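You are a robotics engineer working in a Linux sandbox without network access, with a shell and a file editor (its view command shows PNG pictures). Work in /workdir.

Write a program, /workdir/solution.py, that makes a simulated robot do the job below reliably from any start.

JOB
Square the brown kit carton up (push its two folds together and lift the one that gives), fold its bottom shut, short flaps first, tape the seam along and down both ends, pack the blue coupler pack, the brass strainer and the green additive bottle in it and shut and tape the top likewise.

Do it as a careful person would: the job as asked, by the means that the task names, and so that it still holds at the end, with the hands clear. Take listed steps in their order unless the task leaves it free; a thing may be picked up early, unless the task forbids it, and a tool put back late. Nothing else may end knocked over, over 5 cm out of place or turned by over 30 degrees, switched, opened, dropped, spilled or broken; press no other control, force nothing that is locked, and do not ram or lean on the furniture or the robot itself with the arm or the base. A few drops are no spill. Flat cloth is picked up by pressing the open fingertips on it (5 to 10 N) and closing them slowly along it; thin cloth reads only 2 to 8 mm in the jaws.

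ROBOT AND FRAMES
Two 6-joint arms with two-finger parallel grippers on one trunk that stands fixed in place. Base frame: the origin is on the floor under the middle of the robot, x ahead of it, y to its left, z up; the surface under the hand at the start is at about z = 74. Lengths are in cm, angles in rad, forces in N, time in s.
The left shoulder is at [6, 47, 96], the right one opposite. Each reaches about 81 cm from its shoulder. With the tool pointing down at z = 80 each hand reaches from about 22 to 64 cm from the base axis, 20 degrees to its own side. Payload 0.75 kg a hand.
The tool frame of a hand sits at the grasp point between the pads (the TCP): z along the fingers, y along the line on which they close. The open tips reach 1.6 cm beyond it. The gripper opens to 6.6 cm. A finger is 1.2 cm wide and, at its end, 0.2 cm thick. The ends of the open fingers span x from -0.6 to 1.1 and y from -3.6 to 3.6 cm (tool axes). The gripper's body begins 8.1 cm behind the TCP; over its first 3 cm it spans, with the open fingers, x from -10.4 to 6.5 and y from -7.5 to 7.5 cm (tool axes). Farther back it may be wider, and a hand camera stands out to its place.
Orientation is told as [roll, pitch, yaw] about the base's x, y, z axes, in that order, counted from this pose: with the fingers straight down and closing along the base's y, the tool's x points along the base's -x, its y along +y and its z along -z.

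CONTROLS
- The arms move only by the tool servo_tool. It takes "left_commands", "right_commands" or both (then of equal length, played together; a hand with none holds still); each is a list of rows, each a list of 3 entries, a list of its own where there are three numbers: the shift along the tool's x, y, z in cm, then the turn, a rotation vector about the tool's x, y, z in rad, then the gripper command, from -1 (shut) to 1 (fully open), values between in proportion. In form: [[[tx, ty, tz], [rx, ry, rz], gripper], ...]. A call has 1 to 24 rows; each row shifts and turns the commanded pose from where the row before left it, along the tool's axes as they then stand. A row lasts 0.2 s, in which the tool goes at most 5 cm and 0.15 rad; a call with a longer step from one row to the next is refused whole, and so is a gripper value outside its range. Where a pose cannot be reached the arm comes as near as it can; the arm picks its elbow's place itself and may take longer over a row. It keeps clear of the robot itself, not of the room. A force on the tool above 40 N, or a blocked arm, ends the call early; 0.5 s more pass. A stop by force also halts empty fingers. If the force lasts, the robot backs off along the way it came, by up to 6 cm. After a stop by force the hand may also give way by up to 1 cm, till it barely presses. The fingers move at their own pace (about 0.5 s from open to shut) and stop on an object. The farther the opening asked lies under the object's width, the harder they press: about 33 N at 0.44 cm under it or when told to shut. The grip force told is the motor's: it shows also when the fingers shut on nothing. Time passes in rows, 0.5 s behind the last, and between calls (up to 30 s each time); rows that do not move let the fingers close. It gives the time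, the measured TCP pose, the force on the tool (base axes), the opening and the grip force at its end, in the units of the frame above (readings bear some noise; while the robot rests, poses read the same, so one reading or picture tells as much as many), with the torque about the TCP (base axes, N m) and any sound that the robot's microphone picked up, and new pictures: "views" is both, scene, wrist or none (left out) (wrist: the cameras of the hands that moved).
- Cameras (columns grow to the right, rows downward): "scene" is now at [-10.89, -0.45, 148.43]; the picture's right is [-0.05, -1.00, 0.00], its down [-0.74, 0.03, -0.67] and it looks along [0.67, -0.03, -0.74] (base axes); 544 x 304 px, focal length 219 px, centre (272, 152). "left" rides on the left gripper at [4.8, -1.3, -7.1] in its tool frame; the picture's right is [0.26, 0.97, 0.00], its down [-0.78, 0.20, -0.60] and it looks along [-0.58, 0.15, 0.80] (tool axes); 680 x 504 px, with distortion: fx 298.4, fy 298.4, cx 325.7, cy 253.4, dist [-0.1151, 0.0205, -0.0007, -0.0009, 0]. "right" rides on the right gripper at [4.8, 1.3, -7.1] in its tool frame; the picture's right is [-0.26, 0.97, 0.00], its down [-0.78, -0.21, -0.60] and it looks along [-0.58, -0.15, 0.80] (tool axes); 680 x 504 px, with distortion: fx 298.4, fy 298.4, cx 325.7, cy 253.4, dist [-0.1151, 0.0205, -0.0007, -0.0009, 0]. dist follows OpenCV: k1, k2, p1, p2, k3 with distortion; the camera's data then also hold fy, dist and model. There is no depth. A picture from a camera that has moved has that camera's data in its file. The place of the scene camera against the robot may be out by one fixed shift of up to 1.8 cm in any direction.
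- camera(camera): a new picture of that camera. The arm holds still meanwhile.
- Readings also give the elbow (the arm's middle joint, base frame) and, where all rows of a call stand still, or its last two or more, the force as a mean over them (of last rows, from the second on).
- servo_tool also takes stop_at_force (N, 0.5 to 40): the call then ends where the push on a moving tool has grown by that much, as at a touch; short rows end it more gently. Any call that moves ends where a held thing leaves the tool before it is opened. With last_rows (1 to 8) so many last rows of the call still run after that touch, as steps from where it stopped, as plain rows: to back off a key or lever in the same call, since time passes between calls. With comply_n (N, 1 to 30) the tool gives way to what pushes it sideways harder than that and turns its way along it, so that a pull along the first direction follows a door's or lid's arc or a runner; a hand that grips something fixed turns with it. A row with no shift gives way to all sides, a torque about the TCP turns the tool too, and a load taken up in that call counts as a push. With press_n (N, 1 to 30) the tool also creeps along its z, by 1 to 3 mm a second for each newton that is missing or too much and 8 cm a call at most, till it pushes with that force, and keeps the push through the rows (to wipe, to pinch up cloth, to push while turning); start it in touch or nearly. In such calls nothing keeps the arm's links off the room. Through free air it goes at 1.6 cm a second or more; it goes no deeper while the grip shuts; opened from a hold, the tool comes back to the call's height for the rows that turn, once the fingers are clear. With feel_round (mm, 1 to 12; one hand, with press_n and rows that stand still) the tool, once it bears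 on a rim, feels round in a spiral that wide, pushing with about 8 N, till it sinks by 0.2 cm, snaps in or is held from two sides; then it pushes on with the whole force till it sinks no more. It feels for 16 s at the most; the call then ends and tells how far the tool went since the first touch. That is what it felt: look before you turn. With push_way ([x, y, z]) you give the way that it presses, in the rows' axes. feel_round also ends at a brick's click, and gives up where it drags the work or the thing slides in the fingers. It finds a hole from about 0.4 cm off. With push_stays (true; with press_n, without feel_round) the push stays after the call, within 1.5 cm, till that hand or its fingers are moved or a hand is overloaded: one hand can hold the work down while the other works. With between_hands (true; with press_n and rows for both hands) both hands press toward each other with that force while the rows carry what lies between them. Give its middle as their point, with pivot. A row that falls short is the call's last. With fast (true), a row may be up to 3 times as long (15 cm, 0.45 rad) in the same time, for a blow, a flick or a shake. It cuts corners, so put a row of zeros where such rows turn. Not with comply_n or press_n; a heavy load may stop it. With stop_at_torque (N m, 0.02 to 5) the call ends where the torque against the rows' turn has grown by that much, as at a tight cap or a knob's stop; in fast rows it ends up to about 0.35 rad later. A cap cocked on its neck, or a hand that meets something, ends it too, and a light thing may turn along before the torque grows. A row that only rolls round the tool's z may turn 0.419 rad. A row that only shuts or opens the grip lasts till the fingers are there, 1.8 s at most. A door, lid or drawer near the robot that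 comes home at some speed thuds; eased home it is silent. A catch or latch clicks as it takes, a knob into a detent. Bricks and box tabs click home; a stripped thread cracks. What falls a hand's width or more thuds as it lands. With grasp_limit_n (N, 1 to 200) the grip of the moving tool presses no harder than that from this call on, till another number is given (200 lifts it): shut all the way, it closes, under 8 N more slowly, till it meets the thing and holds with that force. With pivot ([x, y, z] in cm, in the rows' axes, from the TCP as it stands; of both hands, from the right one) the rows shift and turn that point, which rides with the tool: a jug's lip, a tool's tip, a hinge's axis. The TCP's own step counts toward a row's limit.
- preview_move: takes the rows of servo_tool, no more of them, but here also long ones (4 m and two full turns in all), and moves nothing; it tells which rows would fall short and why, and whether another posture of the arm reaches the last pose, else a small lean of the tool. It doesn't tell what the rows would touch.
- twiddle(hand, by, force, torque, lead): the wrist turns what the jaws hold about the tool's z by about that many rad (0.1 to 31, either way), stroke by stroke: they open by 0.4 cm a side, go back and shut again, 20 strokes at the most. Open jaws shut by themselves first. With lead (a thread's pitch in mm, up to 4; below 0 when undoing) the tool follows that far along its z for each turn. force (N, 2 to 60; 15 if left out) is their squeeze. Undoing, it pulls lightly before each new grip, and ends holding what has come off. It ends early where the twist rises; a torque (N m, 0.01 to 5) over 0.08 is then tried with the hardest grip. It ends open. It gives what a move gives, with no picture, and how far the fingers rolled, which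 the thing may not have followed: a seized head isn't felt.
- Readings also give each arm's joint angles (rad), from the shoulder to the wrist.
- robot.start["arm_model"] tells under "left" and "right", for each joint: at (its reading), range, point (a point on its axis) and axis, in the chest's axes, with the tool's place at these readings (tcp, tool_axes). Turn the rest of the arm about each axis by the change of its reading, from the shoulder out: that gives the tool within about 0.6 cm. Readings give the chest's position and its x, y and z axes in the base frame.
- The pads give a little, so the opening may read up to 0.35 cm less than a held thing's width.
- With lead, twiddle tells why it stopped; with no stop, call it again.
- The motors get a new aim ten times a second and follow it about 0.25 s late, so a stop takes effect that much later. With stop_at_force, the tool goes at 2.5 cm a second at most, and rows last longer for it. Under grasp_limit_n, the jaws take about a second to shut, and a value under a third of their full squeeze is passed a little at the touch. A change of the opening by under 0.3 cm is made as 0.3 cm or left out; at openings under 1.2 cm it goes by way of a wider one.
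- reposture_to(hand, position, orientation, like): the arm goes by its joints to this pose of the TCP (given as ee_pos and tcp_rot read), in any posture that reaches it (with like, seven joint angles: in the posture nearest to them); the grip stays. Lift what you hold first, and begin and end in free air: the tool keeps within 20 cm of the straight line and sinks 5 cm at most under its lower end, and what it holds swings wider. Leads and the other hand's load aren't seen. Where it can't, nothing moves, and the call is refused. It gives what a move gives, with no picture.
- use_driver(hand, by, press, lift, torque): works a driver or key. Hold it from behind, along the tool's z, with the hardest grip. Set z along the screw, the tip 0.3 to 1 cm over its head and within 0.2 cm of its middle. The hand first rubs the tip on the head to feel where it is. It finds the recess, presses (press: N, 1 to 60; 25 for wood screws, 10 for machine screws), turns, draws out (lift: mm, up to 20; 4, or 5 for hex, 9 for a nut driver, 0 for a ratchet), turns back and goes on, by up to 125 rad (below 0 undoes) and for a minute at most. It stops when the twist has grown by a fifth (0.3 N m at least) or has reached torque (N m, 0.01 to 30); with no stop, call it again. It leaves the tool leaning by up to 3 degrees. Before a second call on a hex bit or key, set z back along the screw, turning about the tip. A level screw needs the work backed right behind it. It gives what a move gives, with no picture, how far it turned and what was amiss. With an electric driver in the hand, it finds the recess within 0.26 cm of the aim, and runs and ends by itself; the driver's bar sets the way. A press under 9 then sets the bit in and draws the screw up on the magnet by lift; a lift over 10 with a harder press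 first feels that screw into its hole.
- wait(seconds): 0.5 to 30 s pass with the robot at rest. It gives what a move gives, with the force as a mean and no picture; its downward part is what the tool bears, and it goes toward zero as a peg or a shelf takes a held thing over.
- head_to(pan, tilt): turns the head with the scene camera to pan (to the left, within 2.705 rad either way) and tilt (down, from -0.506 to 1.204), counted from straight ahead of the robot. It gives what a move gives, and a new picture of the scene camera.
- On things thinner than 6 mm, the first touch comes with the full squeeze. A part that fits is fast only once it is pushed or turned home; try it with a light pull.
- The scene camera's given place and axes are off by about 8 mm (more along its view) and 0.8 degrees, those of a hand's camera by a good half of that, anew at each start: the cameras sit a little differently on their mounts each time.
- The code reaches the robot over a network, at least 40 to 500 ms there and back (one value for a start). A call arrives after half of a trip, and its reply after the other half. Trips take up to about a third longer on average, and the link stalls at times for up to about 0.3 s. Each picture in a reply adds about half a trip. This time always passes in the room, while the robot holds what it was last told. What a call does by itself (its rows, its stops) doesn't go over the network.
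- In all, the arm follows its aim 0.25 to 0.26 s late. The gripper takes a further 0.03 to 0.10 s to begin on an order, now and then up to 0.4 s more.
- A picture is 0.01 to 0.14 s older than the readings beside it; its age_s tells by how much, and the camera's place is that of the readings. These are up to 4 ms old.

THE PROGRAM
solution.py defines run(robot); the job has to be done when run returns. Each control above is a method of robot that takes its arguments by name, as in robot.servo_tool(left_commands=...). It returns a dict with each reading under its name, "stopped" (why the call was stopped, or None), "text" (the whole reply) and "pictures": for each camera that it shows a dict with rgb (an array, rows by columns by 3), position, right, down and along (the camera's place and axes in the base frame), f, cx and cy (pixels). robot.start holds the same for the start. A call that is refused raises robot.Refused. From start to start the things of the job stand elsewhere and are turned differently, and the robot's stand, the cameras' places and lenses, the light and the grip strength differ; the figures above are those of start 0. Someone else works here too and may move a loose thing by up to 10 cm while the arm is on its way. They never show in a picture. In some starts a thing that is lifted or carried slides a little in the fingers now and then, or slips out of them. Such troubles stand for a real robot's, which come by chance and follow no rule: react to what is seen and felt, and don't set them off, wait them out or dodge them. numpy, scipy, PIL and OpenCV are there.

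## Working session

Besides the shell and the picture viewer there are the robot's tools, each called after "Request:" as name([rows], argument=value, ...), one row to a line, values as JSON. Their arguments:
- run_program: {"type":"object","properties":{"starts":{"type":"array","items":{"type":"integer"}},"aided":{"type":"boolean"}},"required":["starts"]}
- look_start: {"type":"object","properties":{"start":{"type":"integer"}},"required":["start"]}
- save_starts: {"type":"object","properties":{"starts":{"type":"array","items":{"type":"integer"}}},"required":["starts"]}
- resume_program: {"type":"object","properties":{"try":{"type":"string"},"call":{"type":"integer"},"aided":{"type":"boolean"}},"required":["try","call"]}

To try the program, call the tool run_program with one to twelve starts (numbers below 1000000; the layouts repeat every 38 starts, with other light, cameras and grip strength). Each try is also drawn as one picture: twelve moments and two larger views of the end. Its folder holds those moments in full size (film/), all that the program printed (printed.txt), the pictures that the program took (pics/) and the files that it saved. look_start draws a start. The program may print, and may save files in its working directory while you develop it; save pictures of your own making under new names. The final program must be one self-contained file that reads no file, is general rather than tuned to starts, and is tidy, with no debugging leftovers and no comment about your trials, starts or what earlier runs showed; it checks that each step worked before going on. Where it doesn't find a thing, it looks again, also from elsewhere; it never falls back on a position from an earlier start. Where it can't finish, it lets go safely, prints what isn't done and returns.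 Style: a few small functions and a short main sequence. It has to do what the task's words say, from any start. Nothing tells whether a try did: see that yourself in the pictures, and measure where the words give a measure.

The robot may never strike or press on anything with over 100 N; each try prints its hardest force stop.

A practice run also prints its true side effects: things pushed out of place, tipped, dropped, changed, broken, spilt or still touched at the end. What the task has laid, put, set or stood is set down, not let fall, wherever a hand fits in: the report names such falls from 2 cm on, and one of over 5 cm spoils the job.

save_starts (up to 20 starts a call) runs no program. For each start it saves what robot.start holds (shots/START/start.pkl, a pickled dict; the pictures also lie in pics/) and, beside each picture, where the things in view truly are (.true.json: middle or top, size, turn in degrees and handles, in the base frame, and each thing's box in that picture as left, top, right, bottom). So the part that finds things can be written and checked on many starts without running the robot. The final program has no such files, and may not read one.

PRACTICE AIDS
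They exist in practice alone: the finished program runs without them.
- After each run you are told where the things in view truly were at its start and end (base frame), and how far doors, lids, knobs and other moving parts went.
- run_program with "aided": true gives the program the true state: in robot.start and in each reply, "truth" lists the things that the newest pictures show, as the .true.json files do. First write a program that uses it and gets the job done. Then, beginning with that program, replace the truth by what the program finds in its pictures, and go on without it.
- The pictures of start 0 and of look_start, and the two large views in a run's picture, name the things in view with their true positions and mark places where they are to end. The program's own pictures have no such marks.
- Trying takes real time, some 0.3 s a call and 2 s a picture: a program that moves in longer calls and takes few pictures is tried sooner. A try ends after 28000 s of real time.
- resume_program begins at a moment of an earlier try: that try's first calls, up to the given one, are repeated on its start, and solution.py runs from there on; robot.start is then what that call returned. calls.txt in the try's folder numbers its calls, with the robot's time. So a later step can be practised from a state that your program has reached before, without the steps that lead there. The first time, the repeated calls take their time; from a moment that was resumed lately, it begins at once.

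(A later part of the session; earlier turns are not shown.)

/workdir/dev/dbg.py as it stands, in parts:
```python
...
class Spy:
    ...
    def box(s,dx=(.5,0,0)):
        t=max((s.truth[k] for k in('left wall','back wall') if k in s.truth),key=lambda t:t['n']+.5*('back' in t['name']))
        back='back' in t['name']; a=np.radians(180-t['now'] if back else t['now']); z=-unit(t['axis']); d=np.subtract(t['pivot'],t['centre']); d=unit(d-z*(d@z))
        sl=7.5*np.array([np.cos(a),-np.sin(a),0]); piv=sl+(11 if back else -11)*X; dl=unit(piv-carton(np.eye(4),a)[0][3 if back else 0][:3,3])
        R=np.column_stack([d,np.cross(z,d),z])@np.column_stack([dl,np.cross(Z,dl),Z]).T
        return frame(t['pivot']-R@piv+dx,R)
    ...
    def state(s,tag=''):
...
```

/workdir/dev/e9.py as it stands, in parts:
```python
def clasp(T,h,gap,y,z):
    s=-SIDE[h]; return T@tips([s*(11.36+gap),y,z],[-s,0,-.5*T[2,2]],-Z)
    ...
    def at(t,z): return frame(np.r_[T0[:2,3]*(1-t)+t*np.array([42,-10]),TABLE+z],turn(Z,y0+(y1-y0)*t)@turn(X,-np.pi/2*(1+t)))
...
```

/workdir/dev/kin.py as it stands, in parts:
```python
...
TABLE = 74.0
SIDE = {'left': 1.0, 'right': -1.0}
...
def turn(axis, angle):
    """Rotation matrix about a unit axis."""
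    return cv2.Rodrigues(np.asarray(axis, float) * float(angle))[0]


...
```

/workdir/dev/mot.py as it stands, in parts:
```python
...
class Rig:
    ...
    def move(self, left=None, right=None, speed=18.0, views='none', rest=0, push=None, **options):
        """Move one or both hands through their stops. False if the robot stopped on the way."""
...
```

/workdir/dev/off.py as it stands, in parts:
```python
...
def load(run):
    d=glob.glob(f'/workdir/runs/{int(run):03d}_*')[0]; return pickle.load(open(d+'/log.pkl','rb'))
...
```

```bash
cd /workdir; cat dev/e7.py dev/e8.py dev/e9.py dev/dry.py dev/see.py dev/calls.py
```

```text
def main(rig,spy):
    def FF():
        t=spy.truth['brown kit carton']; return frame([t['centre'][0]+.5,t['centre'][1],TABLE],turn(Z,np.radians(t['yaw'])))
    spy.camera(camera='scene'); F=FF()
    def P(p,lean,s):
        a=np.radians(lean); return F@tool(p,[s*np.sin(a),0,-np.cos(a)],-X)@frame(-TIP)
    sh=lambda th:np.interp(th,[50,110],[0,8])
    def R(th,s=0,o=0,d=None):
        a=np.radians(th); lam=np.interp(th,[10,40,90,130],[36,61,45,25])
        e=np.array([np.cos(a),0,np.sin(a)]); n=np.array([np.sin(a),0,-np.cos(a)])
        return P([11+(sh(th) if d is None else d),0,.3]+(15-s)*e+o*n,lam,-1)
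    def Lf(th):
        z=np.interp(th,[45,70,105],[.5,1.5,4.2]); a=np.radians(th); return P([sh(th)-11.5+(z-.3)/np.tan(a),0,z],np.interp(th,[60,105],[38,63]),1)
    ths=(45,60,75,90)
    rig.move(left=[Lf(t) for t in ths],right=[R(t,.2) for t in ths],speed=5,rest=1,push={'left':0*Z,'right':-1*F[:3,0]}); spy.state(90)
    ths=(100,110)
    rig.move(left=[Lf(t) for t in ths],right=[R(t,.2) for t in ths],speed=5,rest=1,views='scene'); spy.state(110)
    rig.move(left=[P([-16,0,8],63,1),P([-24,0,16],45,1)]); spy.state('left off')
    rig.move(right=[R(t,.1) for t in (120,130,140)],speed=5,rest=3,views='scene',push={'right':0*Z}); spy.state(140)
    for th in (125,110,100):
        rig.move(right=R(th,-.2,d=8),speed=3,rest=1); spy.state(th)
    rig.move(right=[R(t,-.6,d=8) for t in (90,80,70)],speed=4,rest=1); spy.state(70)
    rig.move(right=[R(60,-4,2,d=8)],speed=4,rest=8,views='scene'); spy.state('rel')
    rig.reply=spy.wait(seconds=20); spy.camera(camera='scene'); spy.state('wait')
def main(rig,spy):
    def FF():
        t=spy.truth['back wall']; a=np.array(t['axis']); yaw=np.arctan2(a[1],a[0])+np.pi/2
        R=turn(Z,yaw); p=np.array(t['pivot'])-26*R[:,0]; return frame([p[0]+.5,p[1],TABLE],R)
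    def P(p,lean,s):
        a=np.radians(lean); return F@tool(p,[s*np.sin(a),0,-np.cos(a)],-X)@frame(-TIP)
    rig.grip.update(left=-1,right=-1)
    at=lambda h:carry(inv(F)@rig.pose(h),TIP)
    sq=lambda f,l,r:{'left':f*F[:3,0]-l*Z,'right':-f*F[:3,0]-r*Z}
    for ll,rl,up,f in [(36,36,.7,22),(36,36,.5,22),(36,36,.9,22),(36,36,.7,14),(36,28,.75,22),(30,32,.7,28),(42,42,.65,22)]:
        F=FF()
        rig.move(speed=10,left=[P([-11.7,0,2],ll,1),P([-11.7,0,1],ll,1)],right=[P([27.2,0,3],rl,-1),P([27.2,0,1],rl,-1)])
        rig.move(speed=2,left=P([-11.7,0,-.2],ll,1),right=P([27.2,0,-.2],rl,-1),rest=1); lz,rz=at('left')[2],at('right')[2]+up
        rig.move(speed=2,right=P([27.2,0,rz],rl,-1)); rig.trim('right',within=.1)
        u=at('left')[0]+.2
        rig.move(speed=2,right=P([u+36.8,0,rz],rl,-1)); z0=lz,rz,at('left')[2],at('right')[2]
        rig.move(speed=.2,left=P([u,0,lz+.15],ll,1),right=P([u+36.8,0,rz],rl,-1),push=sq(f,3,0))
        o=[]
        for dz in (.5,1.1):
            rig.move(speed=1,left=P([u,0,lz+.15],ll,1),right=P([u+36.8,0,rz+dz],rl,-1),rest=1); o.append((round(180-spy.truth['back wall']['now'],1),spy.truth['back wall']['pivot'][2]))
        print(spy.n,ll,rl,up,f,np.array(z0),o,at('left'),at('right'),*np.round([F[:3,:3].T@rig.reply[h+'_wrist_force'] for h in SIDE]))
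        if at('right')[0]-at('left')[0]<35: return
        rig.move(speed=1.5,left=P([u+1,0,lz+.2],ll,1),right=P([u+38.3,0,rz],rl,-1),push=sq(0,0,0))
        rig.move(speed=4,left=P([u,0,1],ll,1),right=P([u+39.5,0,1],rl,-1),rest=4)
def clasp(T,h,gap,y,z):
    s=-SIDE[h]; return T@tips([s*(11.36+gap),y,z],[-s,0,-.5*T[2,2]],-Z)
def main(rig,spy):
    T0=spy.box(); print(T0)
    rig.grip.update(left=1,right=1)
    y0=np.arctan2(T0[1,0],T0[0,0]); y1=-np.pi/4
    def at(t,z): return frame(np.r_[T0[:2,3]*(1-t)+t*np.array([42,-10]),TABLE+z],turn(Z,y0+(y1-y0)*t)@turn(X,-np.pi/2*(1+t)))
    way=[at(0,15)]+[at(t,17.5) for t in (.25,.5,.75)]+[at(1,15),at(1,13.3)]
    rig.move(**{h:rig.posture(h,[frame(6*Z)@clasp(T0,h,5,-1.3,0)]+[clasp(T,h,0,-1.3,0) for T in [T0]+way]) for h in SIDE})
    rig.move(speed=8,**{h:[clasp(T0,h,3,-1.3,0),clasp(T0,h,0,-1.3,0)] for h in SIDE}); spy.state('touch')
    sq=lambda T,f:{h:SIDE[h]*f*T[:3,0] for h in SIDE}
    rig.move(speed=.3,push=sq(T0,6),views='scene',**{h:clasp(T0,h,-.1,-1.3,0) for h in SIDE}); spy.state('sq')
    rig.move(speed=10,push=sq(way[-1],6),views='scene',**{h:[clasp(T,h,-.1,-1.3,0) for T in way[:-1]] for h in SIDE}); spy.state('flip')
    T=way[-1]
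    rig.move(speed=4,rest=1,**{h:clasp(T,h,-.1,-1.3,0) for h in SIDE}); spy.state('down'); print(spy.box())
    rig.move(speed=4,push=sq(T,0),views='scene',**{h:clasp(T,h,3,-1.3,0) for h in SIDE}); spy.state('rel'); T=spy.box(); print(T)
    U=frame([T[0,3],T[1,3],TABLE+13.15+5.2],turn(Z,np.arctan2(T[1,0],T[0,0])))
    def fl(h,a,r):
        s=-SIDE[h]; lean=np.radians(np.interp(a,[0,90,145],[60,35,22])); a=np.radians(a)
        e=np.array([-s*np.sin(a),0,np.cos(a)]); n=np.array([s*np.cos(a),0,np.sin(a)])
        return U@tips(s*11.18*X+r*e+.6*n,[-s*np.sin(lean),0,-np.cos(lean)],Z)
    rig.grip.update(left=-.3,right=-.3)
    rig.move(**{h:[fl(h,-40,5),fl(h,-10,5)] for h in SIDE})
    rig.move(speed=6,views='scene',rest=1,**{h:[fl(h,a,4.5) for a in (15,40,65,90)] for h in SIDE}); spy.state(90)
    rig.move(speed=6,views='scene',rest=1,**{h:[fl(h,a,4.5) for a in (65,40,20)] for h in SIDE}); spy.state('rel')
    rig.move(speed=6,views='both',rest=1,**{h:[fl(h,a,r) for a,r in ((40,4.5),(65,4.5),(90,4.2),(115,3.7),(140,3.2))] for h in SIDE}); spy.state(140)
    rig.move(speed=6,views='both',rest=1,**{h:[fl(h,a,4.) for a in (115,90,65,40)] for h in SIDE}); spy.state('rel')
# usage: dry.py RUN CALL : runs solution.py on a kinematic fake robot from that moment
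exec(open('/workdir/dev/off.py').read())
import runpy,copy
L=load(sys.argv[1]); n=int(sys.argv[2]); e=[e for e in L if e.get('n',0)==n][0]
pics={}
for f in L:
    if f.get('n',0)<=n: pics.update(f['r'].get('pictures',{}))
class Fake:
    class Refused(Exception): pass
    def __init__(s):
        s.start=s.r=dict(e['r']); s.q={h:qq(s.r,h) for h in SIDE}; s.aim=copy.deepcopy(e['rig']['aim']); s.cal=e['rig']['cal']; s.n=n
    def out(s,names):
        for h in SIDE:
            T=forward(h,s.q[h]); s.r[h+'_joint angles']=list(np.insert(s.q[h],2,0)); s.r[h+'_ee_pos']=list(T[:3,3]); s.r[h+'_tcp_rot']=list(Rotation.from_matrix(T[:3,:3]@DOWN).as_euler('xyz'))
        s.n+=1
        return dict(s.r,stopped=None,pictures={k:pics[k] for k in names if k in pics})
    def servo_tool(s,views='none',**k):
        for h in SIDE:
            w=set()
            for r in k.get(h+'_commands',[]):
                s.aim[h]=s.aim[h]@nudge(np.r_[r[0],r[1]]); q=inverse(h,s.aim[h],s.q[h])
                if q is None: w.add('far'); continue
                s.q[h]=q+SAG*own_weight(h,q); s.r[h+'_grip_width']=(r[2]+1)*3.3
                T=true_pose(h,s.q[h],s.cal[h]); P=carry(T,[[a,b,-8.1] for a,b in((-10.4,2),(-10.4,-2),(6.5,3),(6.5,-3),(2,7.5),(2,-7.5),(-2,7.5),(-2,-7.5))])
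                if P[:,2].min()<74.5: w.add('table')
                if ((P[:,0]<20)&(P[:,2]<85)).any(): w.add('plate')
                if ((q<LOW+.02)|(q>HIGH-.02)).any(): w.add('limit%s'%np.flatnonzero((q<LOW+.02)|(q>HIGH-.02)))
            if w: print('  WARN',s.n+1,h,w)
        return s.out({'none':[],'wrist':[h for h in SIDE if h+'_commands' in k],'scene':['scene'],'both':['scene']+[h for h in SIDE if h+'_commands' in k]}[views])
    def camera(s,camera): return s.out([camera])
    def head_to(s,**k): return s.out(['scene'])
    def wait(s,**k): return s.out([])
os.chdir('/workdir/tmp'); g=runpy.run_path('/workdir/solution.py')
if len(sys.argv)<4: g['Spy'].state=lambda *a:None
g['run'](Fake()); print('dry ok')
# usage: see.py run cols scale call:cam ...   (cam l/r/s; call alone = all cams); scene cropped+enlarged
exec(open('/workdir/dev/off.py').read())
L=load(sys.argv[1]); ims=[]
for a in sys.argv[4:]:
    n,_,c=a.partition(':')
    for e in L:
        if n=='' or e.get('n')==int(n):
            for k,p in e['r'].get('pictures',{}).items():
                if c and k[0] not in c: continue
                im=p['rgb'][:,:,::-1].copy()
                if k=='scene':
                    v=View(k,p,None); u=v.pixels([42,float(os.environ.get('CY',-12)),86]); w=p['f']*float(os.environ.get('W',1.1))
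                    im=cv2.resize(cv2.getRectSubPix(im,(int(w),int(w*504/680)),tuple(u)),(680,504),interpolation=cv2.INTER_CUBIC)
                elif p['down'][2]>0: im=im[::-1,::-1].copy()
                cv2.putText(im,f"{e.get('n')}{k[0]}",(3,24),0,.9,(0,255,255),2); ims.append(im)
sheet(ims,int(sys.argv[2]),float(sys.argv[3]))
exec(open('dev/off.py').read())
for run,a,b in [map(int,sys.argv[1:4])]:
  for e in load(run)[1:]:
    if not a<=e['n']<b: continue
    r=e['r']; t={t['name'].replace('brown kit carton ',''):t for t in r['truth']}
    o=[]
    for h in SIDE:
        q=qq(r,h); cal=e['rig']['cal'][h]; c=inverse(h,e['rig']['aim'][h],q); tip=lambda q:carry(true_pose(h,q,cal),TIP)
        o+=[h[0],tip(q),'e',(tip(q)-tip(e['rig']['goal'][h])).round(1),'c',(tip(c)-tip(q)).round(1),np.round(r[h+'_wrist_force']),(1000*(c-q)).astype(int)]
    print(e['n'],t['back wall']['pivot'],*o)
```

```bash
cd /workdir; cat dev/off.py; ./mk -r 25 68 e9
```

```text
# offline helpers
import os; os.environ["OPENBLAS_NUM_THREADS"]="1"
import pickle,json,sys,time,glob
for _f in open('/workdir/dev/BASE').read().split(): exec(open(f'/workdir/dev/{_f}.py').read())
np.set_printoptions(suppress=True,linewidth=200,precision=2)
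def load(run):
    d=glob.glob(f'/workdir/runs/{int(run):03d}_*')[0]; return pickle.load(open(d+'/log.pkl','rb'))
def qq(r,h): return np.delete(np.array(r[h+'_joint angles']),2)
def allviews(L):
    out=[]; last=None
    for i,e in enumerate(L):
        r=e['r']
        if 'left_joint angles' in r: last=r
        for n,p in r.get('pictures',{}).items():
            v=View(n,p,qq(last,n) if n in SIDE else None); v.i=i; v.n=e.get('n',i); v.truth={t['name'].replace('brown kit carton ',''):t for t in r.get('truth',[])}; v.reply=last; out.append(v)
    return out
def dots(im,P,col,r=1):
    for p in P:
        if np.isfinite(p).all() and abs(p).max()<3000: cv2.circle(im,(int(round(p[0]*16)),int(round(p[1]*16))),r*16,col,-1,cv2.LINE_AA,4)
def wire(im,v,frames,halves,col=(0,255,255)):
    for T,h in zip(frames,halves):
        for a,s,t in itertools.product(range(3),(-1,1),(-1,1)):
            p=np.roll([0,s,t],a)*h+np.linspace(-h[a],h[a],8)[:,None]*np.eye(3)[a]
            w=carry(T,p)
            if ((w-v.pose[:3,3])@v.pose[:3,2]>2).all(): cv2.polylines(im,[(v.pixels(w)*16).astype(np.int32)],False,col,1,cv2.LINE_AA,4)
def sheet(ims,cols,sc=1,out='/workdir/tmp/a.png'):
    H=max(i.shape[0] for i in ims);W=max(i.shape[1] for i in ims)
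    ims=[np.pad(i,((0,H-i.shape[0]),(0,W-i.shape[1]),(0,0))) for i in ims]
    while len(ims)%cols: ims.append(ims[0]*0)
    cv2.imwrite(out,cv2.resize(np.vstack([np.hstack(ims[i:i+cols]) for i in range(0,len(ims),cols)]),None,fx=sc,fy=sc,interpolation=cv2.INTER_AREA))
def bgr(v): return v.rgb[:,:,::-1].copy()
grav=own_weight
resume runs/025_start19 68
[[ 0.02 -0.    1.   40.86]
 [-1.    0.    0.02 -7.92]
 [-0.   -1.    0.   81.81]
 [ 0.    0.    0.    1.  ]]
Traceback (most recent call last):
  File "/workdir/solution.py", line 575, in run
    try: main(rig,spy)
         ~~~~^^^^^^^^^
  File "/workdir/solution.py", line 516, in main
    rig.move(**{h:rig.posture(h,[frame(6*Z)@clasp(T0,h,5,-1.3,0)]+[clasp(T,h,0,-1.3,0) for T in [T0]+way]) for h in SIDE})
                  ~~~~~~~~~~~^^^^^^^^^^^^^^^^^^^^^^^^^^^^^^^^^^^^^^^^^^^^^^^^^^^^^^^^^^^^^^^^^^^^^^^^^^^^^
  File "/workdir/solution.py", line 404, in posture
    return min(options, key=cost)
  File "/workdir/solution.py", line 400, in cost
    path.extend(self.track(hand, path[-1], T))
                ~~~~~~~~~~^^^^^^^^^^^^^^^^^^^
  File "/workdir/solution.py", line 345, in track
    path.append(self.solve(hand, blend(start, stop, t), path[-1]))
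                ~~~~~~~~~~^^^^^^^^^^^^^^^^^^^^^^^^^^^^^^^^^^^^^^^
  File "/workdir/solution.py", line 336, in solve
    raise Stuck('the %s hand cannot reach %s' % (hand, T[:3, 3].round(1)))
<run_path>.Stuck: the right hand cannot reach [ 52.1 -18.2  89.4]

dry ok
```

```bash
cd /workdir; python3 - <<'E'
s=open('dev/e9.py').read()
s=s.replace("[-s,0,-.5*T[2,2]]","[-s,0,-.8*T[2,2]]")
s=s.replace("t*np.array([42,-10]),TABLE+z],turn(Z,y0+(y1-y0)*t)","t*np.array([41,-10]),TABLE+z],turn(Z,y0+(y1-y0)*t**3)")
open('dev/e9.py','w').write(s)
E
./mk -r 25 68 e9
```

```text
resume runs/025_start19 68
[[ 0.02 -0.    1.   40.86]
 [-1.    0.    0.02 -7.92]
 [-0.   -1.    0.   81.81]
 [ 0.    0.    0.    1.  ]]
[[ 0.02 -0.    1.   40.86]
 [-1.    0.    0.02 -7.92]
 [-0.   -1.    0.   81.81]
 [ 0.    0.    0.    1.  ]]
  WARN 75 right {'limit[1]'}
[[ 0.02 -0.    1.   40.86]
 [-1.    0.    0.02 -7.92]
 [-0.   -1.    0.   81.81]
 [ 0.    0.    0.    1.  ]]
dry ok
```

Request:
resume_program(try="025_start19", call=68, aided=true)

```text
start 19: the program ran to its end; ended at 178 s after 13 calls; force stops 0; side effects: none; picture: runs/026_start19/film.png
truly, at the start (base frame, cm): brown kit carton middle [40.0, -7.5, 74.2], turned -90.0 degrees; blue coupler pack middle [53.9, 27.3, 75.7], turned -37.0 degrees; brown kit carton inside top [35.0, -7.5, 81.8], turned -90.0 degrees; brass strainer middle [57.4, 8.2, 75.2], turned 121.0 degrees; green additive bottle middle [30.4, 18.5, 77.9], turned 127.0 degrees; brown kit carton left bottom flap middle [31.0, -4.0, 74.8], turned to 0.0 degrees (shut 90.0, open 0.0); brown kit carton front bottom flap middle [30.6, -7.5, 74.2], turned to 0.0 degrees (shut 90.0, open 0.0); brown kit carton back bottom flap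 middle [30.6, -22.5, 75.1], turned to 0.0 degrees (shut 90.0, open 0.0); brown kit carton left wall middle [40.0, -4.0, 74.8], turned to 2.0 degrees (shut 90.0, open 0.0); brown kit carton back wall middle [40.0, -22.5, 75.1], turned to 178.0 degrees (shut 90.0, open 0.0); brown kit carton left top flap middle [49.0, -4.0, 74.8], turned to 0.0 degrees (shut 90.0, open 0.0); brown kit carton front top flap middle [49.4, -7.5, 74.2], turned to 0.0 degrees (shut 90.0, open 0.0); brown kit carton back top flap middle [49.4, -22.5, 75.1], turned to 0.0 degrees (shut 90.0, open 0.0)
truly, at the end (base frame, cm): blue coupler pack middle [53.9, 27.3, 75.7], turned -37.0 degrees; brass strainer middle [57.4, 8.2, 75.2], turned 121.0 degrees; green additive bottle middle [30.4, 18.5, 77.9], turned 127.0 degrees; brown kit carton back wall middle [32.4, -13.3, 86.4], turned to 127.9 degrees (shut 90.0, open 0.0); brown kit carton back bottom flap middle [23.1, -12.6, 86.4], turned to 0.3 degrees (shut 90.0, open 0.0); brown kit carton back top flap middle [41.8, -14.0, 86.4], turned to 0.1 degrees (shut 90.0, open 0.0); brown kit carton left wall middle [33.6, 2.4, 80.4], turned to 52.1 degrees (shut 90.0, open 0.0); brown kit carton right wall middle [32.0, -19.8, 80.2], turned to 52.1 degrees (shut 90.0, open 0.0); brown kit carton left top flap middle [42.6, 1.8, 80.4], turned to -0.2 degrees (shut 90.0, open 0.0); brown kit carton left bottom flap middle [24.6, 3.1, 80.4], turned to 0.0 degrees (shut 90.0, open 0.0); brown kit carton right bottom flap middle [23.0, -19.1, 80.2], turned to 0.3 degrees (shut 90.0, open 0.0); brown kit carton front top flap middle [42.5, -4.8, 74.3], turned to 1.2 degrees (shut 90.0, open 0.0); brown kit carton front bottom flap middle [23.8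, -3.4, 74.3], turned to 1.3 degrees (shut 90.0, open 0.0); red tape gun middle [41.6, -50.1, 76.9], turned 5.0 degrees
truly, parts that move: brown kit carton left bottom flap turns from 90 (shut) to 0 (open) degrees: 0 at the start, 0 to 0 on the way, 0 at the end; brown kit carton front bottom flap turns from 90 (shut) to 0 (open) degrees: 0 at the start, 0 to 1.3 on the way, 1.3 at the end; brown kit carton back bottom flap turns from 90 (shut) to 0 (open) degrees: 0 at the start, 0 to 0.3 on the way, 0.3 at the end; brown kit carton left wall turns from 90 (shut) to 0 (open) degrees: 2 at the start, 2 to 135 on the way, 52.1 at the end; brown kit carton back wall turns from 90 (shut) to 0 (open) degrees: 178 at the start, 45 to 178 on the way, 127.9 at the end; brown kit carton left top flap turns from 90 (shut) to 0 (open) degrees: 0 at the start, -0.2 to 0 on the way, -0.2 at the end; brown kit carton front top flap turns from 90 (shut) to 0 (open) degrees: 0 at the start, 0 to 1.2 on the way, 1.2 at the end; brown kit carton back top flap turns from 90 (shut) to 0 (open) degrees: 0 at the start, -0.1 to 0.1 on the way, 0.1 at the end
[[ 0.02 -0.    1.   40.86]
 [-1.    0.    0.02 -7.92]
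 [-0.   -1.    0.   81.81]
 [ 0.    0.    0.    1.  ]]
70 touch lew=84 riw=84 ton[40.5, -7.0, 74.2] y-89 t0 |l [41.2  5.2 83.4] e[0.4 0.2 0.3] F[-3.  4.  3.] w6.58 |r [ 41.6 -21.2  83.3] e[ 0.2 -0.3  0.2] F[-3. -3.  4.] w6.58
71 sq lew=89 riw=89 ton[40.4, -7.9, 74.2] y-89 t0 |l [41.1  4.9 83.5] e[ 0.2 -0.1  0.4] F[-2. 10.  3.] w6.57 |r [ 41.5 -20.8  83.3] e[ 0.1 -0.   0.2] F[-3. -9.  4.] w6.54
73 flip frb=1 lew=71 riw=71 ton[33.1, -4.1, 74.2] y-94 t0 |l [33.6 -0.1 90.3] e[ 0.7 -0.   0.6] F[-1.  4.  2.] w6.60 |r [ 50.2 -17.2  90.2] e[-0.7  0.9  0.4] F[-8. -3. -0.] w6.57
74 down frb=1 lew=56 riw=56 ton[33.1, -4.1, 74.2] y-94 t0 |l [33.6 -0.1 88.6] e[ 0.6 -0.   0.5] F[ 0. -0.  2.] w6.60 |r [ 50.2 -17.1  88.4] e[-0.7  0.9  0.3] F[2. 1. 1.] w6.57
[[-0.07  0.    1.   33.26]
 [-1.    0.   -0.07 -8.2 ]
 [-0.   -1.    0.   80.67]
 [ 0.    0.    0.    1.  ]]
75 rel frb=1 lew=52 riw=52 ton[33.1, -4.1, 74.2] y-94 t0 |l [31.   2.2 87.8] e[ 0.3  0.1 -0.3] F[ 1. -4. -2.] w6.60 |r [ 53.1 -20.3  88. ] e[-0.  -0.1 -0. ] F[-4. -1.  0.] w6.57
[[-0.07  0.    1.   33.19]
 [-1.    0.   -0.07 -8.72]
 [-0.   -1.    0.   80.31]
 [ 0.    0.    0.    1.  ]]
78 90 frb=1 lew=52 riw=52 ton[33.1, -4.1, 74.2] y-94 t0 |l [34.  -0.9 94.2] e[0.2 0.  0.1] F[-3.  4. -0.] w2.33 |r [ 32.8 -16.7  94. ] e[ 0.1 -0.2 -0.1] F[-3. -2.  1.] w2.26
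79 rel frb=1 lew=52 riw=52 ton[33.1, -4.1, 74.2] y-94 t0 |l [34.2  2.9 97.3] e[ 0.2  0.  -0.2] F[ 3. -3.  0.] w2.33 |r [ 32.4 -20.5  97.6] e[ 0.  -0.1  0.1] F[ 3.  2. -1.] w2.26
80 140 frb=1 frt=1 lew=52 |l [34.1  0.8 91.7] e[ 0.2 -0.   0. ] F[-3.  4. -0.] w2.33 |r [ 32.6 -18.4  91.5] e[ 0.1 -0.1 -0.1] F[-2. -2. -1.] w2.26
81 rel frb=1 frt=1 lew=52 riw=52 |l [34.1  1.7 96.4] e[ 0.2  0.  -0.3] F[ 4. -4. -1.] w2.33 |r [ 32.4 -19.4  96.7] e[-0.1 -0.2  0.1] F[3. 1. 0.] w2.26
```

```bash
cd /workdir; python3 dev/see.py 26 2 0.7 71 73; python3 dev/calls.py 26 70 76; python3 - <<'E'
exec(open('dev/off.py').read())
for e in load(26)[1:7]:
    t={t['name'].replace('brown kit carton ',''):t for t in e['r']['truth']}
    print(e['n'],e['r']['t'],len(e['kw'].get('left_commands',[])),t.get('brown kit carton'),t['left wall']['now'] if 'left wall' in t else '')
E
```

```text
70 [40.7, -19.5, 89.3] l [40.99  3.63 83.43] e [0.4 0.2 0.3] c [-0.  -0.5  0.5] [-3.  4.  3.] [  9  -5 -10   4   3   3] r [ 41.27 -19.57  83.32] e [ 0.2 -0.3  0.2] c [0.2 0.5 0.2] [-3. -3.  4.] [11 -1 -9 12 -2  1]
71 [40.6, -18.9, 89.3] l [40.85  3.25 83.51] e [ 0.2 -0.1  0.4] c [-0.3 -0.8  0.7] [-2. 10.  3.] [ 15  -6 -12   2   0   2] r [ 41.2  -19.2   83.26] e [ 0.1 -0.   0.2] c [-0.1  0.7  0.3] [-3. -9.  4.] [19 -6 -6  8 -4  0]
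72 [32.0, -19.8, 88.6] l [37.15  0.35 91.27] e [ 0.5 -0.2  0.4] c [ 0.1 -0.4  1. ] [-1.  4.  2.] [  3  -8 -11   6  -4  -5] r [ 46.67 -17.85  91.06] e [-0.7  0.8  0.2] c [0.2 0.3 0.7] [-4. -1. -0.] [  4  -4 -13   3   2   2]
73 [32.0, -19.9, 88.6] l [34.62 -1.15 89.58] e [ 0.7 -0.   0.6] c [-0.  -0.4  0.7] [-1.  4.  2.] [  5  -3 -12  10  -6  -6] r [ 49.13 -16.16  89.42] e [-0.7  0.9  0.4] c [0.1 0.3 0.7] [-8. -3. -0.] [  5  -2 -24   1   7   7]
74 [31.7, -23.3, 86.9] l [34.62 -1.13 87.86] e [ 0.7 -0.   0.6] c [-0.2  0.   0.1] [ 0. -0.  2.] [  5  -3   3  10  -7 -12] r [ 49.12 -16.13  87.61] e [-0.8  0.9  0.3] c [0.  0.3 0.4] [2. 1. 1.] [ 3  0 -9  7  1  4]
75 [31.6, -24.3, 86.2] l [32.03  1.2  87.  ] e [ 0.3  0.1 -0.3] c [-0.2 -0.3  2.2] [ 1. -4. -2.] [  8 -44   6 -10  -8   9] r [ 52.04 -19.31  87.27] e [-0.  -0.1 -0. ] c [0.3 0.  1.2] [-4. -1.  0.] [ -1 -38  29  -2 -15 -18]
69 146.2 24 {'name': 'brown kit carton', 'centre': [40.4, -6.8, 74.2], 'size': [22.0, 11.1, 0.4], 'yaw': -89.0, 'tilt': 0, 'foot_top_z': [74.0, 74.3]} 81.0
70 148.0 6 {'name': 'brown kit carton', 'centre': [40.5, -7.0, 74.2], 'size': [22.0, 11.1, 0.4], 'yaw': -89.0, 'tilt': 0, 'foot_top_z': [74.0, 74.4]} 84.0
71 149.1 2 {'name': 'brown kit carton', 'centre': [40.4, -7.9, 74.2], 'size': [22.0, 11.1, 0.4], 'yaw': -89.0, 'tilt': 0, 'foot_top_z': [74.0, 74.3]} 89.7
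72 154.7 24 {'name': 'brown kit carton', 'centre': [33.1, -4.1, 74.2], 'size': [22.0, 11.1, 0.4], 'yaw': -94.0, 'tilt': 0, 'foot_top_z': [74.0, 74.3]} 71.4
73 156.6 6 {'name': 'brown kit carton', 'centre': [33.1, -4.1, 74.2], 'size': [22.0, 11.1, 0.4], 'yaw': -94.0, 'tilt': 0, 'foot_top_z': [74.0, 74.3]} 71.4
74 158.1 4 {'name': 'brown kit carton', 'centre': [33.1, -4.1, 74.2], 'size': [22.0, 11.1, 0.4], 'yaw': -94.0, 'tilt': 0, 'foot_top_z': [74.0, 74.3]} 56.6
```

View /workdir/tmp/a.png

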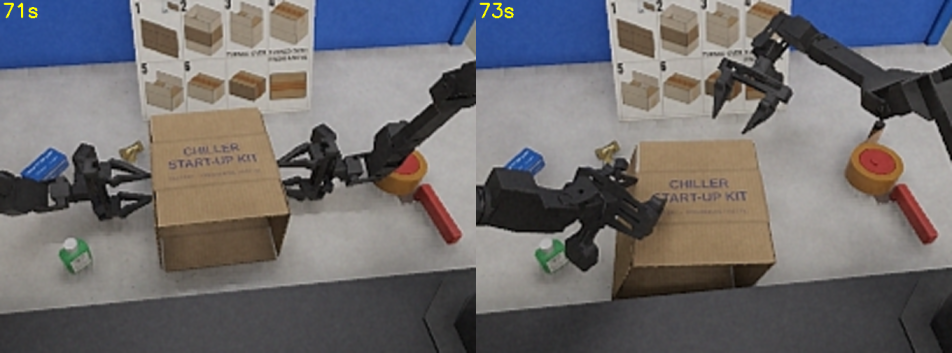

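View /workdir/runs/026_start19/film.png

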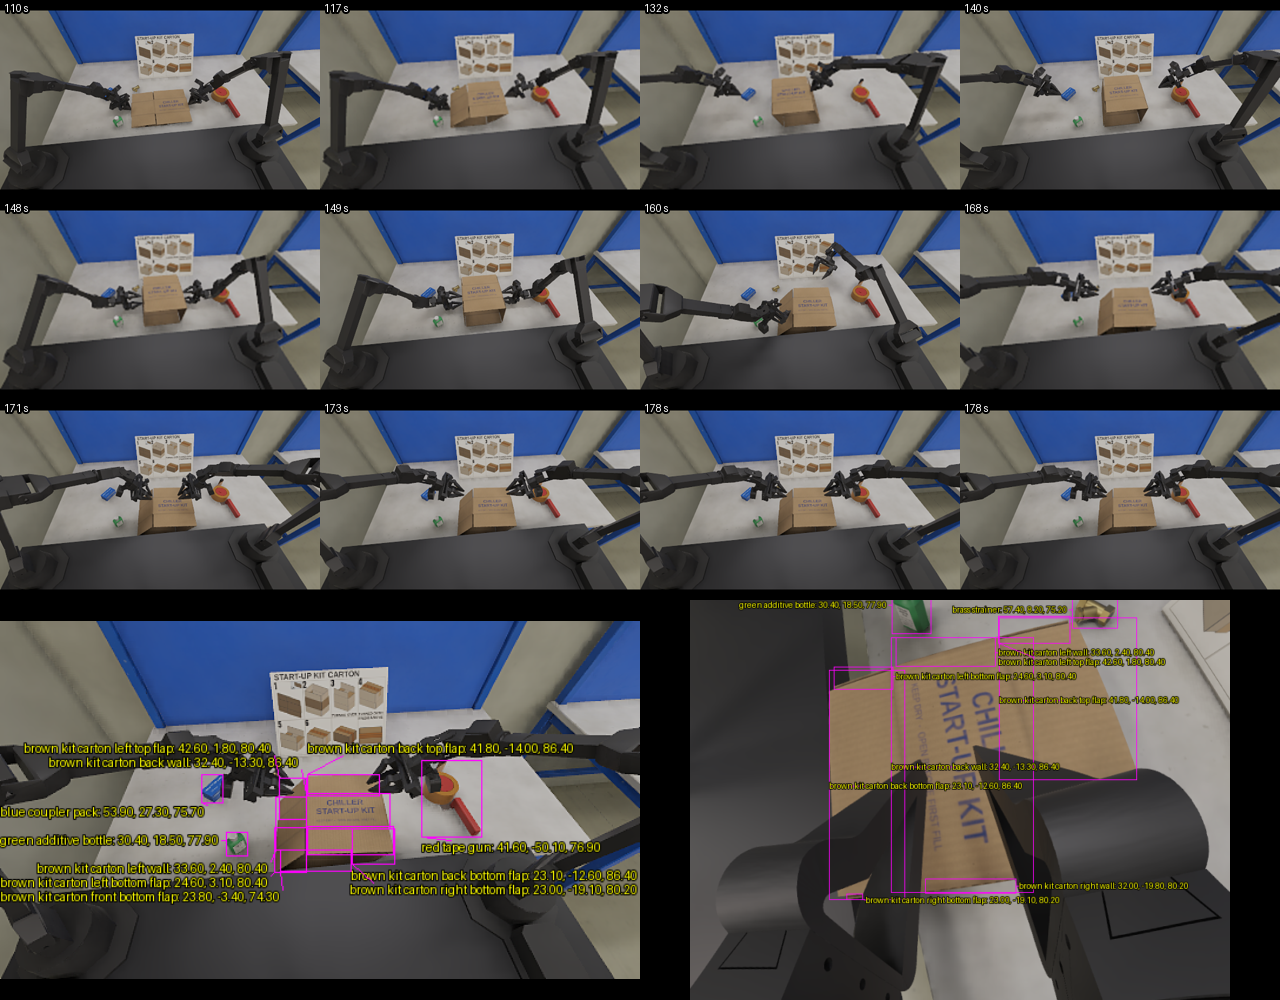

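```bash
cd /workdir; python3 - <<'E'
s=open('dev/e9.py').read()
s=s.replace("""    rig.move(speed=10,push=sq(way[-1],6),views='scene',**{h:[clasp(T,h,-.1,-1.3,0) for T in way[:-1]] for h in SIDE}); spy.state('flip')
""","""    for T in [at(0,10)]+way[:-1]:
        rig.move(speed=10,push=sq(T,6),views='scene',**{h:clasp(T,h,-.1,-1.3,0) for h in SIDE}); spy.state('flip')
    return
""")
open('dev/e9.py','w').write(s)
E
./mk -r 25 68 e9 | tail -3
```

```text
 [-0.   -1.    0.   81.81]
 [ 0.    0.    0.    1.  ]]
dry ok
```

Request:
resume_program(try="025_start19", call=68, aided=true)

```text
start 19: the program ran to its end; ended at 160 s after 9 calls; force stops 0; side effects: none; picture: runs/027_start19/film.png
truly, at the start (base frame, cm): brown kit carton middle [40.0, -7.5, 74.2], turned -90.0 degrees; blue coupler pack middle [53.9, 27.3, 75.7], turned -37.0 degrees; brown kit carton inside top [35.0, -7.5, 81.8], turned -90.0 degrees; brass strainer middle [57.4, 8.2, 75.2], turned 121.0 degrees; green additive bottle middle [30.4, 18.5, 77.9], turned 127.0 degrees; brown kit carton left bottom flap middle [31.0, -4.0, 74.8], turned to 0.0 degrees (shut 90.0, open 0.0); brown kit carton front bottom flap middle [30.6, -7.5, 74.2], turned to 0.0 degrees (shut 90.0, open 0.0); brown kit carton back bottom flap middle [30.6, -22.5, 75.1], turned to 0.0 degrees (shut 90.0, open 0.0); brown kit carton left wall middle [40.0, -4.0, 74.8], turned to 2.0 degrees (shut 90.0, open 0.0); brown kit carton back wall middle [40.0, -22.5, 75.1], turned to 178.0 degrees (shut 90.0, open 0.0); brown kit carton left top flap middle [49.0, -4.0, 74.8], turned to 0.0 degrees (shut 90.0, open 0.0); brown kit carton front top flap middle [49.4, -7.5, 74.2], turned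 to 0.0 degrees (shut 90.0, open 0.0); brown kit carton back top flap middle [49.4, -22.5, 75.1], turned to 0.0 degrees (shut 90.0, open 0.0)
truly, at the end (base frame, cm): brown kit carton middle [34.4, -3.6, 74.2], turned -80.0 degrees; blue coupler pack middle [53.9, 27.3, 75.7], turned -37.0 degrees; brass strainer middle [57.4, 8.2, 75.2], turned 121.0 degrees; green additive bottle middle [30.4, 18.5, 77.9], turned 127.0 degrees; brown kit carton back wall middle [35.2, -8.7, 88.6], turned to 110.2 degrees (shut 90.0, open 0.0); brown kit carton right top flap middle [45.6, -15.6, 81.3], turned to 0.4 degrees (shut 90.0, open 0.0); brown kit carton left wall middle [32.9, 4.9, 81.5], turned to 69.8 degrees (shut 90.0, open 0.0); brown kit carton back top flap middle [44.5, -7.1, 88.6], turned to 0.2 degrees (shut 90.0, open 0.0); brown kit carton back bottom flap middle [26.0, -10.2, 88.6], turned to 0.3 degrees (shut 90.0, open 0.0); brown kit carton left bottom flap middle [24.1, 3.4, 81.5], turned to 0.0 degrees (shut 90.0, open 0.0); brown kit carton left top flap middle [41.8, 6.4, 81.5], turned to -0.2 degrees (shut 90.0, open 0.0); brown kit carton right wall middle [36.7, -17.1, 81.3], turned to 69.8 degrees (shut 90.0, open 0.0); brown kit carton front bottom flap middle [25.1, -5.1, 74.3], turned to 1.2 degrees (shut 90.0, open 0.0); brown kit carton front top flap middle [43.6, -2.0, 74.2], turned to 0.9 degrees (shut 90.0, open 0.0); brown kit carton right bottom flap middle [27.8, -18.6, 81.3], turned to 0.3 degrees (shut 90.0, open 0.0); leaflet middle [77.9, -15.0, 87.3], turned -90.0 degrees
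truly, parts that move: brown kit carton left bottom flap turns from 90 (shut) to 0 (open) degrees: 0 at the start, 0 to 0 on the way, 0 at the end; brown kit carton front bottom flap turns from 90 (shut) to 0 (open) degrees: 0 at the start, 0 to 1.2 on the way, 1.2 at the end; brown kit carton back bottom flap turns from 90 (shut) to 0 (open) degrees: 0 at the start, 0 to 0.3 on the way, 0.3 at the end; brown kit carton left wall turns from 90 (shut) to 0 (open) degrees: 2 at the start, 2 to 89.5 on the way, 69.8 at the end; brown kit carton back wall turns from 90 (shut) to 0 (open) degrees: 178 at the start, 90.5 to 178 on the way, 110.2 at the end; brown kit carton left top flap turns from 90 (shut) to 0 (open) degrees: 0 at the start, -0.2 to 0 on the way, -0.2 at the end; brown kit carton front top flap turns from 90 (shut) to 0 (open) degrees: 0 at the start, 0 to 0.9 on the way, 0.9 at the end; brown kit carton back top flap turns from 90 (shut) to 0 (open) degrees: 0 at the start, 0 to 0.2 on the way, 0.2 at the end
[[ 0.02 -0.    1.   40.86]
 [-1.    0.    0.02 -7.92]
 [-0.   -1.    0.   81.81]
 [ 0.    0.    0.    1.  ]]
70 touch lew=83 riw=83 ton[40.5, -6.9, 74.2] y-89 t0 |l [41.2  5.3 83.4] e[0.3 0.2 0.3] F[-3.  5.  4.] w6.57 |r [ 41.6 -21.1  83.3] e[ 0.2 -0.3  0.2] F[-3. -4.  4.] w6.58
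71 sq lew=89 riw=89 ton[40.5, -7.8, 74.2] y-89 t0 |l [41.1  4.9 83.4] e[ 0.2 -0.1  0.3] F[-2. 10.  3.] w6.57 |r [ 41.6 -20.8  83.3] e[ 0.2 -0.   0.2] F[-2. -9.  5.] w6.55
72 flip lew=88 riw=88 ton[40.1, -7.9, 75.8] y-89 t1 |l [40.8  4.9 84.9] e[-0.1 -0.1 -0.4] F[ 3.  3. -4.] w6.60 |r [ 41.3 -20.8  85.2] e[-0.2  0.  -0.1] F[ 4. -4. -4.] w6.58
73 flip lew=88 riw=88 ton[40.1, -7.8, 80.8] y-89 t1 |l [40.8  4.9 89.8] e[-0.1 -0.  -0.5] F[ 4.  3. -4.] w6.60 |r [ 41.2 -20.7  90.1] e[-0.3  0.1 -0.2] F[ 2. -5. -3.] w6.57
74 flip lew=88 riw=88 ton[37.4, -8.5, 84.0] y-88 t22 |l [40.8  4.5 92.4] e[ 0.   0.1 -0.4] F[ 3.  4. -4.] w6.58 |r [ 41.6 -21.5  92.7] e[-0.  -0.2 -0.1] F[ 4. -6. -3.] w6.57
75 flip frb=1 lew=69 riw=69 ton[34.4, -3.6, 74.2] y-80 t0 |l [39.7  3.2 93.1] e[-0.3 -0.7  0.3] F[-0.  1. -3.] w6.60 |r [ 42.6 -21.1  92.9] e[-0.3  0.5  0.1] F[-1. -0. -3.] w6.57
76 flip frb=1 lew=69 riw=69 ton[34.4, -3.6, 74.2] y-80 t0 |l [37.6  2.3 92.9] e[ 0.1 -0.5  0.3] F[ 0.  1. -2.] w6.60 |r [ 45.5 -20.4  92.7] e[-0.6  0.7  0.1] F[-4. -1.  1.] w6.57
77 flip frb=1 lew=69 riw=69 ton[34.4, -3.6, 74.2] y-80 t0 |l [33.7 -0.1 90.2] e[0.7 0.  0.5] F[-1.  3.  2.] w6.60 |r [ 50.2 -17.2  90.1] e[-0.7  0.9  0.3] F[-7. -3.  0.] w6.57
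```

```bash
cd /workdir; python3 dev/see.py 27 2 0.8 73 74; python3 dev/calls.py 27 71 76
```

```text
71 [40.7, -19.0, 89.3] l [40.88  3.25 83.43] e [ 0.3 -0.1  0.3] c [-0.3 -0.8  0.8] [-2. 10.  3.] [ 15  -6 -12   2  -3   2] r [ 41.24 -19.2   83.3 ] e [ 0.2 -0.   0.2] c [-0.1  0.7  0.3] [-2. -9.  5.] [19 -6 -5  7 -5 -2]
72 [40.4, -18.9, 91.2] l [40.54  3.27 84.91] e [-0.1 -0.1 -0.4] c [-0.2 -0.7  2.7] [ 3.  3. -4.] [ 13 -52   5   2  -2  -2] r [ 40.92 -19.16  85.18] e [-0.2  0.  -0.1] c [-0.1  0.7  1.6] [ 4. -4. -4.] [ 17 -43   5   5  -1  -2]
73 [40.3, -18.8, 96.2] l [40.5   3.3  89.83] e [-0.1 -0.  -0.5] c [-0.4 -0.6  2.7] [ 4.  3. -4.] [ 13 -51   0   0   0   3] r [ 40.81 -19.1   90.09] e [-0.3  0.1 -0.2] c [-0.1  0.6  1.7] [ 2. -5. -3.] [ 15 -44   5   8  -4   1]
74 [43.5, -19.3, 98.2] l [41.07  2.9  92.33] e [ 0.   0.1 -0.4] c [-0.6 -0.7  2.7] [ 3.  4. -4.] [ 16 -48  -1  -1   2  17] r [ 41.72 -19.84  92.64] e [-0.  -0.2 -0.1] c [-0.4  0.8  1.5] [ 4. -6. -3.] [ 24 -41   4   9  -7   5]
75 [37.2, -19.5, 88.5] l [40.25  1.67 92.73] e [-0.3 -0.7  0.3] c [ 0.1 -0.3  2.8] [-0.  1. -3.] [  3 -43  -8   5   0   1] r [ 42.81 -19.56  92.53] e [-0.3  0.5  0.1] c [0.3 0.4 1.9] [-1. -0. -3.] [  9 -37 -11   0  -6  12]
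```

View /workdir/tmp/a.png

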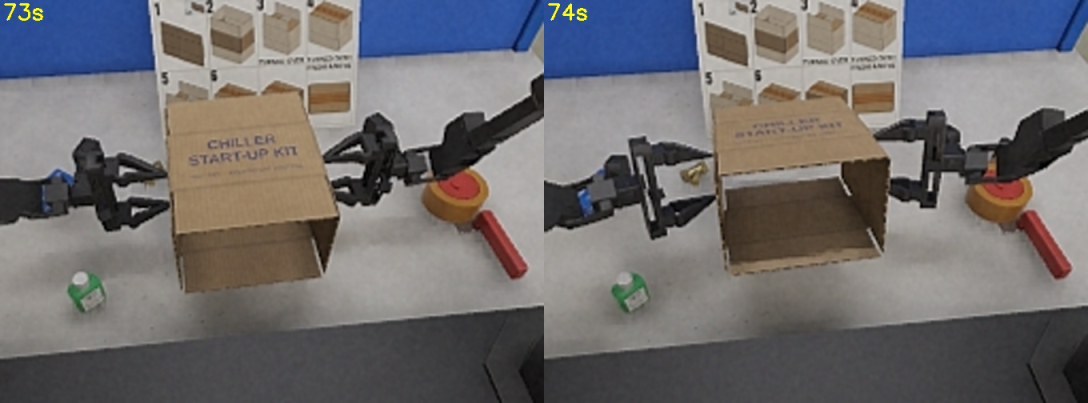

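```bash
cd /workdir; python3 - <<'E'
s=open('dev/e9.py').read()
s=s.replace("sq(T,6)","sq(T,12)").replace("sq(T0,6)","sq(T0,12)").replace("(.25,.5,.75)","(.2,.3,.4,.5,.6,.75,.88)").replace("views='scene',**{h:clasp(T,h,-.1,-1.3,0) for h in SIDE}); spy.state('flip')\n    return\n","**{h:clasp(T,h,-.1,-1.3,0) for h in SIDE}); spy.state('flip')\n        if T[2,3]>88 and spy.box()[2,3]<83: return\n")
open('dev/e9.py','w').write(s)
E
NODRY=1 ./mk -r 25 68 e9 | tail -3
```

```text
resume runs/025_start19 68
```

Request:
resume_program(try="025_start19", call=68, aided=true)

```text
start 19: the program ran to its end; ended at 156 s after 9 calls; force stops 0; side effects: none; picture: runs/028_start19/film.png
truly, at the start (base frame, cm): brown kit carton middle [40.0, -7.5, 74.2], turned -90.0 degrees; blue coupler pack middle [53.9, 27.3, 75.7], turned -37.0 degrees; brown kit carton inside top [35.0, -7.5, 81.8], turned -90.0 degrees; brass strainer middle [57.4, 8.2, 75.2], turned 121.0 degrees; green additive bottle middle [30.4, 18.5, 77.9], turned 127.0 degrees; brown kit carton left bottom flap middle [31.0, -4.0, 74.8], turned to 0.0 degrees (shut 90.0, open 0.0); brown kit carton front bottom flap middle [30.6, -7.5, 74.2], turned to 0.0 degrees (shut 90.0, open 0.0); brown kit carton back bottom flap middle [30.6, -22.5, 75.1], turned to 0.0 degrees (shut 90.0, open 0.0); brown kit carton left wall middle [40.0, -4.0, 74.8], turned to 2.0 degrees (shut 90.0, open 0.0); brown kit carton back wall middle [40.0, -22.5, 75.1], turned to 178.0 degrees (shut 90.0, open 0.0); brown kit carton left top flap middle [49.0, -4.0, 74.8], turned to 0.0 degrees (shut 90.0, open 0.0); brown kit carton front top flap middle [49.4, -7.5, 74.2], turned to 0.0 degrees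 (shut 90.0, open 0.0); brown kit carton back top flap middle [49.4, -22.5, 75.1], turned to 0.0 degrees (shut 90.0, open 0.0)
truly, at the end (base frame, cm): brown kit carton middle [33.2, -3.1, 74.2], turned -72.0 degrees; blue coupler pack middle [53.9, 27.3, 75.7], turned -37.0 degrees; brass strainer middle [57.4, 8.2, 75.2], turned 121.0 degrees; green additive bottle middle [30.4, 18.5, 77.9], turned 127.0 degrees; brown kit carton back top flap middle [43.6, -5.1, 88.7], turned to 0.0 degrees (shut 90.0, open 0.0); brown kit carton back wall middle [34.7, -7.9, 88.7], turned to 109.8 degrees (shut 90.0, open 0.0); brown kit carton left top flap middle [39.1, 7.9, 81.5], turned to -0.2 degrees (shut 90.0, open 0.0); brown kit carton right wall middle [37.3, -16.2, 81.4], turned to 70.2 degrees (shut 90.0, open 0.0); brown kit carton right top flap middle [45.9, -13.4, 81.4], turned to 0.4 degrees (shut 90.0, open 0.0); brown kit carton left wall middle [30.5, 5.1, 81.5], turned to 70.2 degrees (shut 90.0, open 0.0); brown kit carton right bottom flap middle [28.8, -18.9, 81.3], turned to 0.3 degrees (shut 90.0, open 0.0); brown kit carton back bottom flap middle [25.7, -10.8, 88.6], turned to 0.3 degrees (shut 90.0, open 0.0); brown kit carton front top flap middle [42.1, -0.2, 74.3], turned to 1.2 degrees (shut 90.0, open 0.0); brown kit carton left bottom flap middle [21.9, 2.4, 81.5], turned to 0.0 degrees (shut 90.0, open 0.0); brown kit carton front bottom flap middle [24.2, -6.0, 74.2], turned to 0.8 degrees (shut 90.0, open 0.0); red tape gun middle [41.6, -50.1, 76.9], turned 5.0 degrees
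truly, parts that move: brown kit carton left bottom flap turns from 90 (shut) to 0 (open) degrees: 0 at the start, 0 to 0 on the way, 0 at the end; brown kit carton front bottom flap turns from 90 (shut) to 0 (open) degrees: 0 at the start, 0 to 1 on the way, 0.8 at the end; brown kit carton back bottom flap turns from 90 (shut) to 0 (open) degrees: 0 at the start, 0 to 0.3 on the way, 0.3 at the end; brown kit carton left wall turns from 90 (shut) to 0 (open) degrees: 2 at the start, 2 to 89.7 on the way, 70.2 at the end; brown kit carton back wall turns from 90 (shut) to 0 (open) degrees: 178 at the start, 90.3 to 178 on the way, 109.8 at the end; brown kit carton left top flap turns from 90 (shut) to 0 (open) degrees: 0 at the start, -0.2 to 0 on the way, -0.2 at the end; brown kit carton front top flap turns from 90 (shut) to 0 (open) degrees: 0 at the start, 0 to 1.3 on the way, 1.2 at the end; brown kit carton back top flap turns from 90 (shut) to 0 (open) degrees: 0 at the start, 0 to 0 on the way, 0 at the end
[[ 0.02 -0.    1.   40.86]
 [-1.    0.    0.02 -7.92]
 [-0.   -1.    0.   81.81]
 [ 0.    0.    0.    1.  ]]
70 touch lew=83 riw=83 ton[40.5, -7.0, 74.2] y-89 t0 |l [41.2  5.3 83.5] e[0.3 0.2 0.3] F[-3.  5.  3.] w6.58 |r [ 41.6 -21.2  83.3] e[ 0.1 -0.3  0.2] F[-3. -3.  4.] w6.58
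71 sq lew=89 riw=89 ton[40.4, -7.9, 74.2] y-89 t0 |l [41.   4.9 83.4] e[ 0.1 -0.1  0.3] F[-4. 20.  4.] w6.57 |r [ 41.5 -20.8  83.3] e[ 0.1 -0.   0.2] F[ -4. -17.   6.] w6.55
72 flip lew=88 riw=88 ton[40.1, -7.9, 75.8] y-89 t2 |l [40.8  4.9 84.8] e[-0.1 -0.1 -0.5] F[ 3. 10. -5.] w6.60 |r [ 41.3 -20.7  85.3] e[-0.2  0.  -0. ] F[  4. -10.  -4.] w6.57
73 flip lew=88 riw=88 ton[40.1, -7.9, 80.8] y-89 t1 |l [40.7  4.9 89.8] e[-0.2 -0.1 -0.5] F[ 4. 11. -4.] w6.60 |r [ 41.2 -20.8  90.1] e[-0.2  0.  -0.2] F[  3. -12.  -3.] w6.57
74 flip lew=88 riw=88 ton[38.0, -8.3, 83.8] y-89 t18 |l [41.1  4.7 92.4] e[ 0.2  0.1 -0.4] F[ 3. 10. -4.] w6.60 |r [ 41.4 -21.3  92.8] e[-0.1 -0.1 -0. ] F[  4. -12.  -3.] w6.57
75 flip lew=88 riw=88 ton[37.0, -8.6, 84.3] y-88 t26 |l [41.   4.5 92.4] e[ 0.3  0.1 -0.4] F[ 3. 11. -4.] w6.60 |r [ 41.8 -21.6  92.8] e[ 0.  -0.2  0.1] F[  3. -13.  -3.] w6.57
76 flip lew=88 riw=88 ton[36.1, -9.0, 85.0] y-86 t35 |l [40.7  4.3 92.4] e[ 0.3  0.2 -0.4] F[ 2. 12. -3.] w6.60 |r [ 42.3 -21.8  92.9] e[ 0.1 -0.2  0.1] F[  0. -14.  -2.] w6.57
77 flip frb=1 frt=1 lew=71 riw=71 ton[33.9, -4.8, 75.0] y-69 t4 |l [39.4  2.7 93.6] e[-0.5 -1.1  0.8] F[ 0.  0. -2.] w6.60 |r [ 42.1 -20.6  93.1] e[-0.8  1.   0.3] F[ 1. -1. -2.] w6.57
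```

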